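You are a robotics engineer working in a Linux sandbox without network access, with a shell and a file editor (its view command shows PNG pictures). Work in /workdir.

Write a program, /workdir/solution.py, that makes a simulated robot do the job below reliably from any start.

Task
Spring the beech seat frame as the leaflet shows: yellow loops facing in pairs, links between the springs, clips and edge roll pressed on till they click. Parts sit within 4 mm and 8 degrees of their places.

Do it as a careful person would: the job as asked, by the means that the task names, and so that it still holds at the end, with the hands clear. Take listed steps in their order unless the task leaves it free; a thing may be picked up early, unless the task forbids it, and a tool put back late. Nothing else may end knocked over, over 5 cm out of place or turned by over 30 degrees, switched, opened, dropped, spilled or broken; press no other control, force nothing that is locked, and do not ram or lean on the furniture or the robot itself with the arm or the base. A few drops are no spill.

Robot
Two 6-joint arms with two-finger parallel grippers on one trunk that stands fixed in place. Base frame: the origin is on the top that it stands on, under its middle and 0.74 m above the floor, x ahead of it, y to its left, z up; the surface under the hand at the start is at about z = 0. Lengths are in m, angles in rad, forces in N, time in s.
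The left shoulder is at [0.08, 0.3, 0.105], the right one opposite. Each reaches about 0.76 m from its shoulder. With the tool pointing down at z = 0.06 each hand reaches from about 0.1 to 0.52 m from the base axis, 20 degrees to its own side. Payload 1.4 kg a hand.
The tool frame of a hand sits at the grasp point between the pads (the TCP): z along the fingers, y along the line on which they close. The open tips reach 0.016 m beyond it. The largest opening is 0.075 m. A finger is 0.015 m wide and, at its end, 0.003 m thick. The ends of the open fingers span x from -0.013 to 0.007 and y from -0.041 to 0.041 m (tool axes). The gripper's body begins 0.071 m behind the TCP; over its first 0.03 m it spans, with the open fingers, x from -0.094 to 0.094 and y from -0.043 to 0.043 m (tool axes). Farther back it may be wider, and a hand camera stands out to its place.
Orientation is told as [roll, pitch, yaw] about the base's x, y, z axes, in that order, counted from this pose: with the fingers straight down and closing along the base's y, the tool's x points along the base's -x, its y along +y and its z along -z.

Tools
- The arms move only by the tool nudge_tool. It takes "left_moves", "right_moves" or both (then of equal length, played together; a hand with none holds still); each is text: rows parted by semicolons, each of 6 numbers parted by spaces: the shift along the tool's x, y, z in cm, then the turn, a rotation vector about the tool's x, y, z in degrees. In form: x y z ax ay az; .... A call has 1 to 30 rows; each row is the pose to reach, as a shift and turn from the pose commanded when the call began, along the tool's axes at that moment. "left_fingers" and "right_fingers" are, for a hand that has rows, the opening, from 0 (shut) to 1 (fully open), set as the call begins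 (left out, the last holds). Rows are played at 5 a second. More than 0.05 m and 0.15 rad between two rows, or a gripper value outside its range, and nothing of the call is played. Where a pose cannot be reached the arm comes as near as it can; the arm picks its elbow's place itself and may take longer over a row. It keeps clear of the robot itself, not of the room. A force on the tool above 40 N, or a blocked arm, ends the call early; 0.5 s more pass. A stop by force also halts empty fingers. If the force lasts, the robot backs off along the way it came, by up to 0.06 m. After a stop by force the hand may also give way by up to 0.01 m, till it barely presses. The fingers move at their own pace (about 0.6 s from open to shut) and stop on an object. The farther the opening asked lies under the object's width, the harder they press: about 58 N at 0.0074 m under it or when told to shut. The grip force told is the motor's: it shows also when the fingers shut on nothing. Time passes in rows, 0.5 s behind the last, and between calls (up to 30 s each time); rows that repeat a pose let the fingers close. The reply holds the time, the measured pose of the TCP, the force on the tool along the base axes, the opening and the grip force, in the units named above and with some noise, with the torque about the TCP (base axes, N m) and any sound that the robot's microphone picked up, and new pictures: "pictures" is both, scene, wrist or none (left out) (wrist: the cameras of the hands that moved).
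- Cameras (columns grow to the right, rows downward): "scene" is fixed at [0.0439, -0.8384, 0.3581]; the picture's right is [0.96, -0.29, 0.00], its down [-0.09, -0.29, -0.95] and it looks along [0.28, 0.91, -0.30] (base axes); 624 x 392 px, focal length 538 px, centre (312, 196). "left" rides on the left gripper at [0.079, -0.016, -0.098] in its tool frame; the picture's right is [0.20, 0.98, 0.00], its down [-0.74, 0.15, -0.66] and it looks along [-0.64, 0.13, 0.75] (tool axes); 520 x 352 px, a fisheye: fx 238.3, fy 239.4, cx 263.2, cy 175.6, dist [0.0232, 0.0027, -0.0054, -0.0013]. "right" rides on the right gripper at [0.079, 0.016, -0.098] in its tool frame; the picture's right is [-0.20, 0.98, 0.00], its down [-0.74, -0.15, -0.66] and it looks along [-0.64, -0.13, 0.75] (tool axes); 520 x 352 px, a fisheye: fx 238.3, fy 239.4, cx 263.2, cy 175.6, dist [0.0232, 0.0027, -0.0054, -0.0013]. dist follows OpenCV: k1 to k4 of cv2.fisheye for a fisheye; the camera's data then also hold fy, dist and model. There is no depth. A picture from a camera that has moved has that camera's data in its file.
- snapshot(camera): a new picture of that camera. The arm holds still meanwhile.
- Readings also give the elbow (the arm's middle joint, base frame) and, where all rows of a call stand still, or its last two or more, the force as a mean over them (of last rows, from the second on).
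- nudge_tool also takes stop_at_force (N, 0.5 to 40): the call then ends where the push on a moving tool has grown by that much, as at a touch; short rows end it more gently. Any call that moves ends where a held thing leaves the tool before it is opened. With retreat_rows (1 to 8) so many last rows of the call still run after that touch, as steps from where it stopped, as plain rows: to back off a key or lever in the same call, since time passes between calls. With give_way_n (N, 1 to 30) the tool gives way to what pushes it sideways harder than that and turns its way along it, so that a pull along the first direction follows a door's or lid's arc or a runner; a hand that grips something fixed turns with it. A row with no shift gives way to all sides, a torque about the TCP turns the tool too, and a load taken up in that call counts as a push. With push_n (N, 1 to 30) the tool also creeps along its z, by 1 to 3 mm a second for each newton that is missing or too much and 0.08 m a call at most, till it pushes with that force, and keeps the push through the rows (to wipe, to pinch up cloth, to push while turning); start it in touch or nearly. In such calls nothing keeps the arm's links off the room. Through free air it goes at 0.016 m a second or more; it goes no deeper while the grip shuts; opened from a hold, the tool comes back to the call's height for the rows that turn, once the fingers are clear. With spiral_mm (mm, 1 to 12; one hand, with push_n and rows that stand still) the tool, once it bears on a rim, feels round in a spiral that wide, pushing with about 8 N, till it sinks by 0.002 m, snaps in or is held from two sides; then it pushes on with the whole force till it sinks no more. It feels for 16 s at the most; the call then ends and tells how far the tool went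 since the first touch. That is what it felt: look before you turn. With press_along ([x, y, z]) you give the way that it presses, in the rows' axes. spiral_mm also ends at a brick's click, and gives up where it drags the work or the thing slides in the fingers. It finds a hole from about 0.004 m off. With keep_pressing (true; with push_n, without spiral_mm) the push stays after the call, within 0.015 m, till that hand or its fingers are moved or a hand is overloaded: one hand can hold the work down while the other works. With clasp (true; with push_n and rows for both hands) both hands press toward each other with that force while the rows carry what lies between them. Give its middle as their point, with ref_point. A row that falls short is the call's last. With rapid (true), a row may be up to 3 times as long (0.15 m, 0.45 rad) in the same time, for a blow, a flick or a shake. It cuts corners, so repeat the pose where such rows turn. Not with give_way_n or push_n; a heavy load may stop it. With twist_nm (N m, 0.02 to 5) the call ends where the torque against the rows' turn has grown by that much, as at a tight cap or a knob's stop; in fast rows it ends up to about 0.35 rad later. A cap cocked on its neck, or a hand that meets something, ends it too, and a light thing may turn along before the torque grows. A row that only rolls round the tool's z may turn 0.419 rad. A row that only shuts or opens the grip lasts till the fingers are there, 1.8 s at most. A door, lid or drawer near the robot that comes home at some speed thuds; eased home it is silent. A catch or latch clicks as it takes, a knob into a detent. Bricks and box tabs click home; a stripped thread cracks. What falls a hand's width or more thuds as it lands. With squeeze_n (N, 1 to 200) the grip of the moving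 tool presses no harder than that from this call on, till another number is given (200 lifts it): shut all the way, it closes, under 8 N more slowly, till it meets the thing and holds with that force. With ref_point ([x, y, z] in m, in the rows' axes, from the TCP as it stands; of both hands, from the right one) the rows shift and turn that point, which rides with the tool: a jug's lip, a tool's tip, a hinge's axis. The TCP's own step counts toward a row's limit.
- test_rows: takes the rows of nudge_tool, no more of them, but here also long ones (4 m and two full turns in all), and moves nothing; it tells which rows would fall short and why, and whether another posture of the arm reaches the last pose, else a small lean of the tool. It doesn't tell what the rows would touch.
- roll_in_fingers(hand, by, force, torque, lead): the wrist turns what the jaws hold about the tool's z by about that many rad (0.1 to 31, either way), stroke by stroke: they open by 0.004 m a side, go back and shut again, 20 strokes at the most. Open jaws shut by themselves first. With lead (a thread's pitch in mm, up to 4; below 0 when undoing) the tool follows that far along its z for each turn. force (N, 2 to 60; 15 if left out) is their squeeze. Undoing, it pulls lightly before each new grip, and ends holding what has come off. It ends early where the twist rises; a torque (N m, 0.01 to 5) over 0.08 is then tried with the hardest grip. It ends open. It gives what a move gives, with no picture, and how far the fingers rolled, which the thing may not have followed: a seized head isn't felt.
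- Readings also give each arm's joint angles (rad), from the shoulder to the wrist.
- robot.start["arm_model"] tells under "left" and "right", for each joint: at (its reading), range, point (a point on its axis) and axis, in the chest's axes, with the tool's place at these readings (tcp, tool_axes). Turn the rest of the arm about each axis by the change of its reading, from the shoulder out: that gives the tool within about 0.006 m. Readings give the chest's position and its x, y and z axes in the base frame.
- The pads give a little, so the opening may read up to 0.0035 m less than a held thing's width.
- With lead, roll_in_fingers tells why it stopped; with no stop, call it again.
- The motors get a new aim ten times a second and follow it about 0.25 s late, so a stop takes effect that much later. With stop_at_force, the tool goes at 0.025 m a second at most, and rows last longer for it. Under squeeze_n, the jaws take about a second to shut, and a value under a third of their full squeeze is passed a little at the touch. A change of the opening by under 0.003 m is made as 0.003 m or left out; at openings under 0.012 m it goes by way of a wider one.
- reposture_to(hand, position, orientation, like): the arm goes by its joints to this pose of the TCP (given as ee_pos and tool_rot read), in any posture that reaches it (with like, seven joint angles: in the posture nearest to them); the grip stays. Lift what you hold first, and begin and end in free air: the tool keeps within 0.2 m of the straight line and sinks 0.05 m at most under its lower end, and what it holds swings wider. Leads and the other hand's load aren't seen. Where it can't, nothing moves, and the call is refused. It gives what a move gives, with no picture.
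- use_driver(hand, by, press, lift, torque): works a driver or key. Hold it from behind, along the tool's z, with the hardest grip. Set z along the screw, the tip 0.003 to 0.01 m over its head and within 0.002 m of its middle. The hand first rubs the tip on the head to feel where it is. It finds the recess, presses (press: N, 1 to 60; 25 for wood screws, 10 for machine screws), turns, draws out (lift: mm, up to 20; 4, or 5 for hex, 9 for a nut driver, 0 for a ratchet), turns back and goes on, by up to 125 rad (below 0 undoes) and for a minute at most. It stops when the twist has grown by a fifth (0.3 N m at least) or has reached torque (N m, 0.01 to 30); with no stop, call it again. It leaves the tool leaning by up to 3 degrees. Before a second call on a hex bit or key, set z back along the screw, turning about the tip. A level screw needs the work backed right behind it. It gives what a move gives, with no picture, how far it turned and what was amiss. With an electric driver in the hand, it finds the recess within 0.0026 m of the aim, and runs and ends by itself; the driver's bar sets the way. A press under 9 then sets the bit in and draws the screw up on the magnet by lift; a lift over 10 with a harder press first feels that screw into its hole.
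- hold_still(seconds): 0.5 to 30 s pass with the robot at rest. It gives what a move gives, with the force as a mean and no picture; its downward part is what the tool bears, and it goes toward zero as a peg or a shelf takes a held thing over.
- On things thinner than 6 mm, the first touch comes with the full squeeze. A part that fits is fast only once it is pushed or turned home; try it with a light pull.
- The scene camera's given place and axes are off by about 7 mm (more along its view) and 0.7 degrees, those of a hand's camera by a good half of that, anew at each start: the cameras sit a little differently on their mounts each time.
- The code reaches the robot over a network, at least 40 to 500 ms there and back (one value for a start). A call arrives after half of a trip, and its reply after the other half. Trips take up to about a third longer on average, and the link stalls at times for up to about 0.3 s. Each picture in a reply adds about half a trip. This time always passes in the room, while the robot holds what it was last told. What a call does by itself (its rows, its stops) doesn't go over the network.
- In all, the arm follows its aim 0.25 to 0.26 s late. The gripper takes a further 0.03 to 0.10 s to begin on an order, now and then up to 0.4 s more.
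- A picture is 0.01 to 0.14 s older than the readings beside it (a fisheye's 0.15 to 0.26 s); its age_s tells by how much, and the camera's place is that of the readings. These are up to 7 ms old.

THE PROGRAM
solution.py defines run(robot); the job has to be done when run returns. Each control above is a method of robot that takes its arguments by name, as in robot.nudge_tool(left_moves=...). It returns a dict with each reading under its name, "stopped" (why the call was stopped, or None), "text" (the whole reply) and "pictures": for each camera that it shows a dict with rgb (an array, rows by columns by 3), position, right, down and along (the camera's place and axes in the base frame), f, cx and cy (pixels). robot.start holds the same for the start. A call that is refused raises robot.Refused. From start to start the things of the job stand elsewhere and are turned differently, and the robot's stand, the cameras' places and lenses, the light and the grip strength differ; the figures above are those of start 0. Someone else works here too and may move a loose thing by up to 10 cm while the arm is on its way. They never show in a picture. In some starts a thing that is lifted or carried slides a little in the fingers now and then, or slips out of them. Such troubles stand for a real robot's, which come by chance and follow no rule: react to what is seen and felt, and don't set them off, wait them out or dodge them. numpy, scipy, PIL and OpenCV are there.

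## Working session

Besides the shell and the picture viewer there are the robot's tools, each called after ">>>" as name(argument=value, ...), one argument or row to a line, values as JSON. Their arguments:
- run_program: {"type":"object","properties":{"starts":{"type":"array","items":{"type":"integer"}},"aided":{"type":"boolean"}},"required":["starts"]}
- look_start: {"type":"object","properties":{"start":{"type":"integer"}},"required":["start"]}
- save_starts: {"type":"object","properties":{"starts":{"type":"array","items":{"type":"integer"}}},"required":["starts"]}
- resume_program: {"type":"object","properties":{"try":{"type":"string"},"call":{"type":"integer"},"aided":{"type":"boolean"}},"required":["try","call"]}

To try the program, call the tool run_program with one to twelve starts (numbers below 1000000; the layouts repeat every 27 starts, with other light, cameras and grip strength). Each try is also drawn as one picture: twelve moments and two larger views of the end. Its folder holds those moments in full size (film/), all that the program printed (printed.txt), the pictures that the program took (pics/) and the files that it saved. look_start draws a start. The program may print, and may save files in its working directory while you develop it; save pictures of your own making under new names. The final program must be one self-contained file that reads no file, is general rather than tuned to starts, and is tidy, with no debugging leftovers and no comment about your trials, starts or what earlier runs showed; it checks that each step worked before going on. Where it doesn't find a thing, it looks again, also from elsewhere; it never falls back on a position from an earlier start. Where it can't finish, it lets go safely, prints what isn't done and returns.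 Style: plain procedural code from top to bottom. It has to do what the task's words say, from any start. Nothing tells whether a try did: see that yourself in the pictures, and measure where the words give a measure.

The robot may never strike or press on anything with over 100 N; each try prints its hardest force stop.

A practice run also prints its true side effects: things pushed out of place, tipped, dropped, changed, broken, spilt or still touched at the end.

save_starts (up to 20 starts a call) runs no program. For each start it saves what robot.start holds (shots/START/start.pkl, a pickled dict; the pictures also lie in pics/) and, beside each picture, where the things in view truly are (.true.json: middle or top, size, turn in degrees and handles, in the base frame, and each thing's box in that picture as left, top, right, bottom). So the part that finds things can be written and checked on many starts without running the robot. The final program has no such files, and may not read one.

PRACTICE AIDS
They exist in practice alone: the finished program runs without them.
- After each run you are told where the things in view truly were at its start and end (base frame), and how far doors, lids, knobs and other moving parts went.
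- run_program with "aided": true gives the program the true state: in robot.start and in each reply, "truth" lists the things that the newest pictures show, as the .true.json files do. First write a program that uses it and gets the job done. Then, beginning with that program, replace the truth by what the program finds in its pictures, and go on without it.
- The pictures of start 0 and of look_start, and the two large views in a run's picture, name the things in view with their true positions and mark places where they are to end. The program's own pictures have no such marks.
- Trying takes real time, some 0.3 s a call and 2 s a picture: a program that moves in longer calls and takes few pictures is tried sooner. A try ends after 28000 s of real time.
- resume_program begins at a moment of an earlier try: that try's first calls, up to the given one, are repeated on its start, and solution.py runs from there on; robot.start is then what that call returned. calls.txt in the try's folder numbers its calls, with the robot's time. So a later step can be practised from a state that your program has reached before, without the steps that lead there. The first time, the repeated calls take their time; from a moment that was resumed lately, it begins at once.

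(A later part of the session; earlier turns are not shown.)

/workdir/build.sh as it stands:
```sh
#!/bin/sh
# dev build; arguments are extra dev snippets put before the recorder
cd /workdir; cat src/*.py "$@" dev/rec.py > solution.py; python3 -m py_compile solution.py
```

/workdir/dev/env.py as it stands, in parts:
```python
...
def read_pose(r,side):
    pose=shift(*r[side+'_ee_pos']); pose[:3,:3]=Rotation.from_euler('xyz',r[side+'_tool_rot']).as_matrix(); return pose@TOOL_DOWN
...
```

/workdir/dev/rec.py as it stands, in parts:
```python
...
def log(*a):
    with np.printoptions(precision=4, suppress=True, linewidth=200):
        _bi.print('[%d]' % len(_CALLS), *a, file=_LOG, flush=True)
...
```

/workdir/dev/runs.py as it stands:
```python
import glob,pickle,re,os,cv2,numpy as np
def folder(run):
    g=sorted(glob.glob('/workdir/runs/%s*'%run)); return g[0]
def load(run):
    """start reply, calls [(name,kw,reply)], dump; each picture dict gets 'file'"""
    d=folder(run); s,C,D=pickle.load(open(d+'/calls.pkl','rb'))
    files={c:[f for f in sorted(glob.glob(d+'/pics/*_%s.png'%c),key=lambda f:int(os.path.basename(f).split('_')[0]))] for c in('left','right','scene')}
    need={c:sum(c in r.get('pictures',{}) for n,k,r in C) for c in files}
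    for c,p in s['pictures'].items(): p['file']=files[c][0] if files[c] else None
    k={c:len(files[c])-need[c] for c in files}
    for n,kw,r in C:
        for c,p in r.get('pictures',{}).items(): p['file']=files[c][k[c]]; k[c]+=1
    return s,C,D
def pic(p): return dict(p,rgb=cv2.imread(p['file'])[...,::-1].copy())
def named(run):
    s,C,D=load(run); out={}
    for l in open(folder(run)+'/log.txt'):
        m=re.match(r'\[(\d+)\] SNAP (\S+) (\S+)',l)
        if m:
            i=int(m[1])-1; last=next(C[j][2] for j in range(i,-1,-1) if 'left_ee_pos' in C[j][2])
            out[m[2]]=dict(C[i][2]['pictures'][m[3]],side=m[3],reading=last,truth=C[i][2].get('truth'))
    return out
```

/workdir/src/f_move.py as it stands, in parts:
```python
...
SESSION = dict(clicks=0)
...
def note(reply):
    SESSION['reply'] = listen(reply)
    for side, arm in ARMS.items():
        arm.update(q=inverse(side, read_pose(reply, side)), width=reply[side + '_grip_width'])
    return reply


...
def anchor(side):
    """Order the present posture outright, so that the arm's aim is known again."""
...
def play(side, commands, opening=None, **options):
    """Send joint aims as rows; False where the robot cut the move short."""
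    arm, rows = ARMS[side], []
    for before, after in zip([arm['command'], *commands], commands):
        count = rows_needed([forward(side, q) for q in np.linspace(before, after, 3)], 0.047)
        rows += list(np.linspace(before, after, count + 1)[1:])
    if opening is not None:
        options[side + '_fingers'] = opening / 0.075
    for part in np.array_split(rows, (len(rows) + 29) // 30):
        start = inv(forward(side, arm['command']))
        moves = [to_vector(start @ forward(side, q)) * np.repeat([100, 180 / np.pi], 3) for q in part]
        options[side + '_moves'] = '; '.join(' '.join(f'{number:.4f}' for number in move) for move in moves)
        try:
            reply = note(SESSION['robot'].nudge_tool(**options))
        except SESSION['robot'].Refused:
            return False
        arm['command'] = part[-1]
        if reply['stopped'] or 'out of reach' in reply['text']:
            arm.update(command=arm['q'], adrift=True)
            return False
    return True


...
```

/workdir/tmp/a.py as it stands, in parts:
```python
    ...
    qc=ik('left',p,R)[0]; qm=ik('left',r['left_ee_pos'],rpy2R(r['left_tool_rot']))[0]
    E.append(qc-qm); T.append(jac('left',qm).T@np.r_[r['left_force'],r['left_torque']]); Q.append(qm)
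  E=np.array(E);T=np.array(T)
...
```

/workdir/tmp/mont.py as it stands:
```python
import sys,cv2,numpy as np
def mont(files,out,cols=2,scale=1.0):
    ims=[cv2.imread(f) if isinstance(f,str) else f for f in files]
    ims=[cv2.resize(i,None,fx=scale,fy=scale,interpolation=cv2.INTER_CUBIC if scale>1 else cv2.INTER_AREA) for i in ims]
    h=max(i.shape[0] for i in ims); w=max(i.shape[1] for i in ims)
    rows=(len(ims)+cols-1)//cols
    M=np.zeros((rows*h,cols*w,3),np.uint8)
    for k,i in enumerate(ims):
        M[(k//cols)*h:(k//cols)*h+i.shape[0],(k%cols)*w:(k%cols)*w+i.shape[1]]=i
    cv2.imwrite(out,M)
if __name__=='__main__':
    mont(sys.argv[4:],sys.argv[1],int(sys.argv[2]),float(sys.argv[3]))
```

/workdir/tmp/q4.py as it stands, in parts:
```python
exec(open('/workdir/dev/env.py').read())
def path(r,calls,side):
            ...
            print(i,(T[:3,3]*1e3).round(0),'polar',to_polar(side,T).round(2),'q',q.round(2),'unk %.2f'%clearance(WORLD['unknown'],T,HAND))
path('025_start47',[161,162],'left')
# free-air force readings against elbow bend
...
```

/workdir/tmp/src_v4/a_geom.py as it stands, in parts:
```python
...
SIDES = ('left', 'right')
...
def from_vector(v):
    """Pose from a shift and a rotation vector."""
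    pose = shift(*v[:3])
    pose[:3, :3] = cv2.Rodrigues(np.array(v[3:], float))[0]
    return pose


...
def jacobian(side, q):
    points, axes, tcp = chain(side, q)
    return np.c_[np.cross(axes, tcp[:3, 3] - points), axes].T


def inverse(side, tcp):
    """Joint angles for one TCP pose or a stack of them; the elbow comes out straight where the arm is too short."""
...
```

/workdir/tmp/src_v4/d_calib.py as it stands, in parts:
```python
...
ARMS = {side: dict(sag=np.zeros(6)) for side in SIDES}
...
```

```bash
cd /workdir && python3 - <<'EOF'
exec(open('/workdir/dev/env.py').read())
s,C,D=runs.load('025_start47')
for i in (160,161,162,163,164,165):
    rep=C[i-1][2]; q=inverse('left',read_pose(rep,'left')); print(i,q,jacobian('left',q).T@np.r_[rep['left_force'],rep['left_torque']])
# any other calls whose end differs much from the commanded end?
for r in sorted(os.listdir('runs')):
    if r[:3] in('023','024','025'):
        s,C,D=runs.load(r); prev={}
        for i,(n,k,rep) in enumerate(C,1):
            for h in SIDES:
                if h+'_moves' in k and h in prev and h+'_ee_pos' in rep and not rep['stopped'] and 'out of reach' not in rep['text'] and prev[h][2,3]>0.08:
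                    x=np.array(k[h+'_moves'].split(';')[-1].split(),float)/np.repeat([100,180/np.pi],3)
                    d=inverse(h,prev[h]@from_vector(x))-inverse(h,read_pose(rep,h))
                    if np.abs(d).max()>0.13: print(r,i,h,d,inverse(h,read_pose(rep,h)))
                if h+'_ee_pos' in rep: prev[h]=read_pose(rep,h)
EOF
```

```text
160 [-1.03 -0.02  1.69  1.35  1.54 -0.03] [ 0.03  0.28 -0.01 -0.32  0.03 -0.06]
161 [0.32 0.86 0.48 1.16 1.46 0.9 ] [ 0.77  2.53  2.89  2.13  0.03 -0.95]
162 [0.58 0.91 0.54 1.12 1.43 1.09] [-2.2  -1.38 -2.81 -3.18  0.51  0.49]
163 [0.58 0.88 0.57 1.17 1.43 1.09] [ 1.94  6.76  8.55  7.51 -0.11 -1.3 ]
164 [0.58 0.88 0.56 1.17 1.43 1.09] [ 0.62  0.95  2.1   2.36 -0.13 -0.44]
165 [ 1.07  0.86  0.59  1.32  1.45 -0.6 ] [-0.14 -0.82 -2.47 -3.3  -0.04 -0.28]
023_start16 349 right [-0.   -0.02  0.02  0.13  0.01  0.  ] [ 0.74  0.79  0.47  1.35  1.23 -0.65]
023_start20 166 left [ 0.01  0.01  0.01  0.3  -0.01  0.01] [0.84 0.88 0.48 1.19 1.5  0.65]
023_start20 167 left [-0.04  0.09 -0.14 -0.23  0.11 -0.07] [1.23 0.81 0.85 1.33 1.45 1.56]
024_start20 175 left [-0.   -0.03 -0.02  0.22 -0.01  0.  ] [0.85 0.88 0.59 1.29 1.51 0.65]
024_start20 176 left [-0.02  0.09 -0.07 -0.17  0.06 -0.04] [1.22 0.81 0.85 1.33 1.45 1.56]
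024_start25 125 left [-0.01 -0.08  0.13 -0.07  0.01  0.  ] [ 0.37  1.02  0.49  1.29  0.94 -0.96]
024_start36 111 left [-0.   -0.01  0.04  0.14 -0.01  0.  ] [ 0.94  0.76  0.43  1.35  1.43 -0.57]
025_start47 31 right [ 0.01 -0.04  0.13 -0.06 -0.01 -0.  ] [-0.11  0.9   0.42  1.53  1.55  0.56]
025_start47 161 left [ 0.   -0.01  0.08  0.33 -0.01 -0.  ] [0.32 0.86 0.48 1.16 1.46 0.9 ]
025_start47 165 left [ 0.   -0.   -0.02  0.2   0.01 -0.  ] [ 1.07  0.86  0.59  1.32  1.45 -0.6 ]
025_start47 166 left [-0.02  0.07 -0.1  -0.14  0.04 -0.02] [ 1.38  0.83  0.84  1.35  1.71 -1.44]
```

```bash
cd /workdir && cat > dev/exp_wrist.py <<'EOF'


def run(robot):
    SESSION['robot'] = robot
    note(robot.start)
    side = 'left'
    anchor(side)
    for q2, q3, q4, q5 in ((0.25, 1.38, 1.5, 1.55), (0.6, 0.85, 1.5, 1.55), (0.82, 0.52, 1.5, 1.5), (0.82, 0.52, 1.3, 1.5), (0.8, 0.62, 1.5, 1.5)):
        play(side, [np.array([-0.6, q2, q3, q4, q5, 0])]); anchor(side)
        out = []
        for k, q6 in enumerate((0.3, 0.6, 0.9, 1.2, 1.5, 0.9, 0, -0.6, -1.2, 0)):
            goal = np.array([-0.6 + 0.4 * q6, q2, q3, q4, q5, q6])
            ok = play(side, list(np.linspace(ARMS[side]['command'], goal, 4)[1:]))
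            log((q2, q3, q4), q6, ok, (ARMS[side]['q'] - goal).round(2), SESSION['reply']['left_force'], SESSION['reply']['left_torque'])
            if not ok: anchor(side)
EOF
./build.sh dev/exp_wrist.py
```

```text
(no output)
```

>>> run_program(
  starts=[47],
)

```text
start 47: the program ran to its end; ended at 98 s after 62 calls; force stops 1, the hardest at 40 N; side effects: none; picture: runs/026_start47/film.png
truly, at the start (base frame, m): beech seat frame middle [0.331, 0.212, 0.022], turned -173.0 degrees; zigzag spring middle [0.101, 0.529, 0.01], turned 7.0 degrees; zigzag spring middle [0.248, 0.561, 0.01], turned 27.0 degrees; zigzag spring middle [0.374, 0.6, 0.01], turned 1.0 degrees; zigzag spring middle [0.46, 0.585, 0.01], turned 8.0 degrees; spring link middle [0.353, -0.092, 0.01], turned -98.0 degrees; spring link middle [0.515, -0.133, 0.01], turned 72.0 degrees; spring link middle [0.424, -0.071, 0.01], turned 133.0 degrees; spring link middle [0.44, -0.232, 0.01], turned -112.0 degrees; spring clip middle [0.16, -0.071, 0.019], turned -72.0 degrees; spring clip middle [0.174, -0.115, 0.019], turned -72.0 degrees; spring clip middle [0.188, -0.159, 0.019], turned -72.0 degrees; spring clip middle [0.202, -0.203, 0.019], turned -72.0 degrees; spring clip middle [0.213, -0.054, 0.019], turned -72.0 degrees; spring clip middle [0.227, -0.098, 0.019], turned -72.0 degrees; spring clip middle [0.241, -0.142, 0.019], turned -72.0 degrees
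truly, at the end (base frame, m): beech seat frame middle [0.331, 0.212, 0.022], turned -173.0 degrees; zigzag spring middle [0.101, 0.529, 0.01], turned 7.0 degrees; zigzag spring middle [0.248, 0.561, 0.01], turned 27.0 degrees; zigzag spring middle [0.374, 0.6, 0.01], turned 1.0 degrees; zigzag spring middle [0.46, 0.585, 0.01], turned 8.0 degrees; spring link middle [0.353, -0.092, 0.01], turned -98.0 degrees; spring link middle [0.515, -0.133, 0.01], turned 72.0 degrees; spring link middle [0.424, -0.071, 0.01], turned 133.0 degrees; spring link middle [0.44, -0.232, 0.01], turned -112.0 degrees; spring clip middle [0.16, -0.071, 0.019], turned -72.0 degrees; spring clip middle [0.174, -0.115, 0.019], turned -72.0 degrees; spring clip middle [0.188, -0.159, 0.019], turned -72.0 degrees; spring clip middle [0.202, -0.203, 0.019], turned -72.0 degrees; spring clip middle [0.213, -0.054, 0.019], turned -72.0 degrees; spring clip middle [0.227, -0.098, 0.019], turned -72.0 degrees; spring clip middle [0.241, -0.142, 0.019], turned -72.0 degrees
```

```bash
cd /workdir; cat runs/026_start47/log.txt | head -100; wc -l src/*.py
```

```text
[4] (0.25, 1.38, 1.5) 0.3 True [-0.    0.    0.   -0.05  0.01 -0.01] [-1.1, -1.0, -2.3] [0.16, -0.26, -0.05]
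[5] (0.25, 1.38, 1.5) 0.6 True [-0.   -0.01  0.01 -0.05  0.   -0.  ] [0.3, 2.2, -0.7] [0.05, -0.22, -0.08]
[6] (0.25, 1.38, 1.5) 0.9 True [-0.01 -0.01  0.   -0.06 -0.   -0.01] [-4.0, -0.7, -4.7] [0.13, -0.36, -0.05]
[7] (0.25, 1.38, 1.5) 1.2 True [-0.01 -0.01  0.01 -0.06 -0.   -0.01] [1.3, 0.6, 0.4] [-0.02, -0.29, -0.06]
[8] (0.25, 1.38, 1.5) 1.5 True [-0.   -0.01  0.01 -0.06  0.   -0.  ] [-6.2, 0.7, -4.7] [-0.08, -0.36, -0.06]
[9] (0.25, 1.38, 1.5) 0.9 True [ 0.01  0.   -0.01 -0.05  0.    0.01] [6.1, 1.2, 2.2] [0.09, -0.24, 0.03]
[10] (0.25, 1.38, 1.5) 0 True [ 0.01  0.01 -0.01 -0.05  0.01  0.01] [2.9, 2.6, 1.1] [0.16, -0.22, 0.06]
[11] (0.25, 1.38, 1.5) -0.6 True [ 0.    0.02 -0.   -0.04  0.01  0.01] [2.5, 3.2, 2.3] [0.16, -0.08, 0.11]
[12] (0.25, 1.38, 1.5) -1.2 True [ 0.    0.02 -0.02 -0.03  0.01  0.01] [2.3, 4.3, 1.4] [0.2, -0.09, 0.06]
[13] (0.25, 1.38, 1.5) 0 True [-0.01 -0.02  0.02 -0.05 -0.   -0.01] [-4.4, -1.5, -2.8] [0.15, -0.21, -0.06]
[16] (0.6, 0.85, 1.5) 0.3 True [-0.01 -0.01 -0.   -0.11 -0.   -0.01] [-8.2, -3.0, -6.9] [0.27, -0.61, -0.05]
[17] (0.6, 0.85, 1.5) 0.6 True [-0.   -0.01  0.   -0.11 -0.01 -0.01] [-1.9, -0.4, -2.5] [0.25, -0.53, -0.06]
[18] (0.6, 0.85, 1.5) 0.9 True [-0.   -0.01  0.   -0.12 -0.01 -0.01] [-12.6, -2.9, -10.1] [0.17, -0.79, -0.12]
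[19] (0.6, 0.85, 1.5) 1.2 True [-0.   -0.   -0.01 -0.13 -0.   -0.01] [-5.6, -0.1, -4.4] [0.05, -0.79, -0.1]
[20] (0.6, 0.85, 1.5) 1.5 True [-0.   -0.01 -0.01 -0.14 -0.   -0.  ] [-12.2, 1.1, -9.3] [0.04, -0.89, -0.05]
[21] (0.6, 0.85, 1.5) 0.9 True [ 0.    0.02  0.01 -0.12 -0.    0.01] [4.9, 0.7, -0.5] [0.09, -0.66, 0.08]
[22] (0.6, 0.85, 1.5) 0 True [ 0.01  0.    0.02 -0.09  0.    0.01] [3.0, 1.7, -1.0] [0.25, -0.37, 0.03]
[23] (0.6, 0.85, 1.5) -0.6 True [ 0.01  0.01  0.01 -0.07  0.01  0.01] [6.8, 6.6, 3.0] [0.22, -0.25, 0.08]
[24] (0.6, 0.85, 1.5) -1.2 True [-0.    0.03 -0.03 -0.04  0.    0.01] [3.6, 4.8, 1.8] [0.33, -0.12, 0.07]
[25] (0.6, 0.85, 1.5) 0 True [-0.01 -0.01  0.01 -0.1   0.   -0.01] [-11.4, -7.4, -9.0] [0.37, -0.51, -0.09]
[28] (0.82, 0.52, 1.5) 0.3 True [-0.    0.01 -0.01 -0.21  0.   -0.01] [4.0, 2.0, -1.6] [0.58, -1.0, -0.03]
[29] (0.82, 0.52, 1.5) 0.6 True [-0.   -0.02  0.02 -0.23  0.   -0.01] [-12.6, -4.8, -9.6] [0.5, -1.27, -0.04]
[30] (0.82, 0.52, 1.5) 0.9 True [-0.   -0.01  0.01 -0.26  0.   -0.01] [-13.4, -3.1, -11.4] [0.4, -1.5, -0.01]
[31] (0.82, 0.52, 1.5) 1.2 True [-0.02 -0.01  0.02 -0.28  0.   -0.01] [-12.2, -0.3, -9.4] [0.21, -1.7, -0.03]
[32] TEXT ['stops so far: 1, the hardest at 40 N', 'stopped in row 3 (left hand): the force on the tool passed its limit at 40 N (the readings are from after the stop); the commanded pose is now the measured one'] stopped in row 3 (left hand): the force on the tool passed its limit at 40 N (the readings are from after the stop); the commanded pose is now the measured one
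[32] (0.82, 0.52, 1.5) 1.5 False [-0.04  0.01  0.01 -0.31  0.01 -0.08] [6.8, -0.1, 3.2] [-0.05, -0.09, -0.08]
[33] TEXT ['stops so far: 1, the hardest at 40 N'] None
[34] TEXT ['stops so far: 1, the hardest at 40 N'] None
[34] (0.82, 0.52, 1.5) 0.9 True [ 0.01  0.01  0.02 -0.23  0.01  0.01] [9.6, 1.9, -0.5] [0.31, -1.2, 0.06]
[35] TEXT ['stops so far: 1, the hardest at 40 N'] None
[35] (0.82, 0.52, 1.5) 0 True [ 0.    0.04 -0.03 -0.19  0.01  0.01] [3.8, 2.9, -1.3] [0.64, -0.93, 0.09]
[36] TEXT ['stops so far: 1, the hardest at 40 N'] None
[36] (0.82, 0.52, 1.5) -0.6 True [ 0.01  0.05 -0.03 -0.13  0.01  0.01] [0.0, -1.5, -4.5] [0.68, -0.6, 0.11]
[37] TEXT ['stops so far: 1, the hardest at 40 N'] None
[37] (0.82, 0.52, 1.5) -1.2 True [ 0.01  0.03 -0.01 -0.06  0.    0.01] [5.1, 5.0, 0.7] [0.33, -0.18, 0.09]
[38] TEXT ['stops so far: 1, the hardest at 40 N'] None
[38] (0.82, 0.52, 1.5) 0 True [-0.   -0.   -0.01 -0.19 -0.   -0.01] [-11.5, -7.3, -10.5] [0.7, -0.95, -0.07]
[39] TEXT ['stops so far: 1, the hardest at 40 N'] None
[40] TEXT ['stops so far: 1, the hardest at 40 N'] None
[41] TEXT ['stops so far: 1, the hardest at 40 N'] None
[41] (0.82, 0.52, 1.3) 0.3 True [-0.   -0.01  0.01 -0.02 -0.   -0.01] [-1.2, 0.2, -1.7] [0.03, -0.07, -0.11]
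[42] TEXT ['stops so far: 1, the hardest at 40 N'] None
[42] (0.82, 0.52, 1.3) 0.6 True [-0.   -0.01  0.02 -0.04 -0.   -0.01] [-9.7, -2.8, -5.2] [0.11, -0.18, -0.11]
[43] TEXT ['stops so far: 1, the hardest at 40 N'] None
[43] (0.82, 0.52, 1.3) 0.9 True [-0.   -0.01  0.   -0.07  0.   -0.01] [-8.8, -1.7, -6.1] [0.1, -0.42, -0.08]
[44] TEXT ['stops so far: 1, the hardest at 40 N'] None
[44] (0.82, 0.52, 1.3) 1.2 True [-0.   -0.01  0.01 -0.08  0.   -0.  ] [-8.6, 0.0, -6.3] [0.11, -0.47, -0.07]
[45] TEXT ['stops so far: 1, the hardest at 40 N'] None
[45] (0.82, 0.52, 1.3) 1.5 True [-0.    0.    0.02 -0.07  0.   -0.  ] [11.1, 0.9, 3.4] [0.03, -0.27, -0.12]
[46] TEXT ['stops so far: 1, the hardest at 40 N'] None
[46] (0.82, 0.52, 1.3) 0.9 True [ 0.    0.02  0.01 -0.05 -0.    0.  ] [10.2, 1.2, 2.4] [0.02, -0.13, 0.03]
[47] TEXT ['stops so far: 1, the hardest at 40 N'] None
[47] (0.82, 0.52, 1.3) 0 True [ 0.01  0.    0.03 -0.    0.    0.01] [10.2, 8.1, 4.7] [-0.12, 0.03, 0.08]
[48] TEXT ['stops so far: 1, the hardest at 40 N'] None
[48] (0.82, 0.52, 1.3) -0.6 True [ 0.    0.    0.03 -0.   -0.    0.01] [9.1, 9.0, 5.2] [-0.09, 0.0, 0.04]
[49] TEXT ['stops so far: 1, the hardest at 40 N'] None
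[49] (0.82, 0.52, 1.3) -1.2 True [ 0.   -0.01  0.05 -0.02  0.    0.  ] [7.1, 10.3, 4.9] [-0.14, 0.04, 0.04]
[50] TEXT ['stops so far: 1, the hardest at 40 N'] None
[50] (0.82, 0.52, 1.3) 0 True [-0.01 -0.02  0.01 -0.01  0.   -0.01] [-9.1, -5.3, -5.7] [0.07, -0.09, -0.04]
[51] TEXT ['stops so far: 1, the hardest at 40 N'] None
[52] TEXT ['stops so far: 1, the hardest at 40 N'] None
[53] TEXT ['stops so far: 1, the hardest at 40 N'] None
[53] (0.8, 0.62, 1.5) 0.3 True [-0.   -0.    0.05 -0.16  0.01 -0.01] [-6.9, -3.3, -7.2] [0.41, -0.75, -0.01]
[54] TEXT ['stops so far: 1, the hardest at 40 N'] None
[54] (0.8, 0.62, 1.5) 0.6 True [-0.   -0.02  0.04 -0.18  0.01 -0.  ] [-6.1, -0.8, -6.0] [0.38, -0.83, -0.06]
[55] TEXT ['stops so far: 1, the hardest at 40 N'] None
[55] (0.8, 0.62, 1.5) 0.9 True [-0.   -0.02  0.02 -0.2   0.   -0.01] [-13.8, -3.0, -10.1] [0.39, -1.13, -0.05]
[56] TEXT ['stops so far: 1, the hardest at 40 N'] None
[56] (0.8, 0.62, 1.5) 1.2 True [-0.   -0.01  0.01 -0.21  0.   -0.  ] [-15.2, -2.5, -10.0] [0.2, -1.27, -0.04]
[57] TEXT ['stops so far: 1, the hardest at 40 N'] None
[57] (0.8, 0.62, 1.5) 1.5 True [-0.    0.    0.   -0.21  0.   -0.  ] [5.9, 0.0, -1.5] [0.01, -1.15, -0.04]
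[58] TEXT ['stops so far: 1, the hardest at 40 N'] None
[58] (0.8, 0.62, 1.5) 0.9 True [-0.    0.01 -0.01 -0.21 -0.   -0.  ] [-5.9, -2.2, -7.1] [0.25, -1.21, 0.06]
[59] TEXT ['stops so far: 1, the hardest at 40 N'] None
[59] (0.8, 0.62, 1.5) 0 True [ 0.    0.03 -0.03 -0.15  0.    0.01] [4.9, 2.1, 0.4] [0.52, -0.79, 0.06]
[60] TEXT ['stops so far: 1, the hardest at 40 N'] None
[60] (0.8, 0.62, 1.5) -0.6 True [ 0.   -0.    0.02 -0.1   0.    0.01] [7.1, 7.2, 2.9] [0.34, -0.32, 0.11]
[61] TEXT ['stops so far: 1, the hardest at 40 N'] None
[61] (0.8, 0.62, 1.5) -1.2 True [ 0.    0.03 -0.02 -0.05  0.    0.01] [1.7, 1.2, -1.8] [0.36, -0.21, 0.05]
[62] TEXT ['stops so far: 1, the hardest at 40 N'] None
[62] (0.8, 0.62, 1.5) 0 True [ 0.   -0.03  0.02 -0.15 -0.   -0.  ] [-8.7, -6.3, -8.1] [0.5, -0.65, -0.05]
  122 src/a_geom.py
  138 src/b_shapes.py
  231 src/c_sight.py
   66 src/d_calib.py
   92 src/e_plan.py
  191 src/f_move.py
  314 src/g_world.py
  151 src/h_handle.py
  226 src/z_main.py
 1531 total
```

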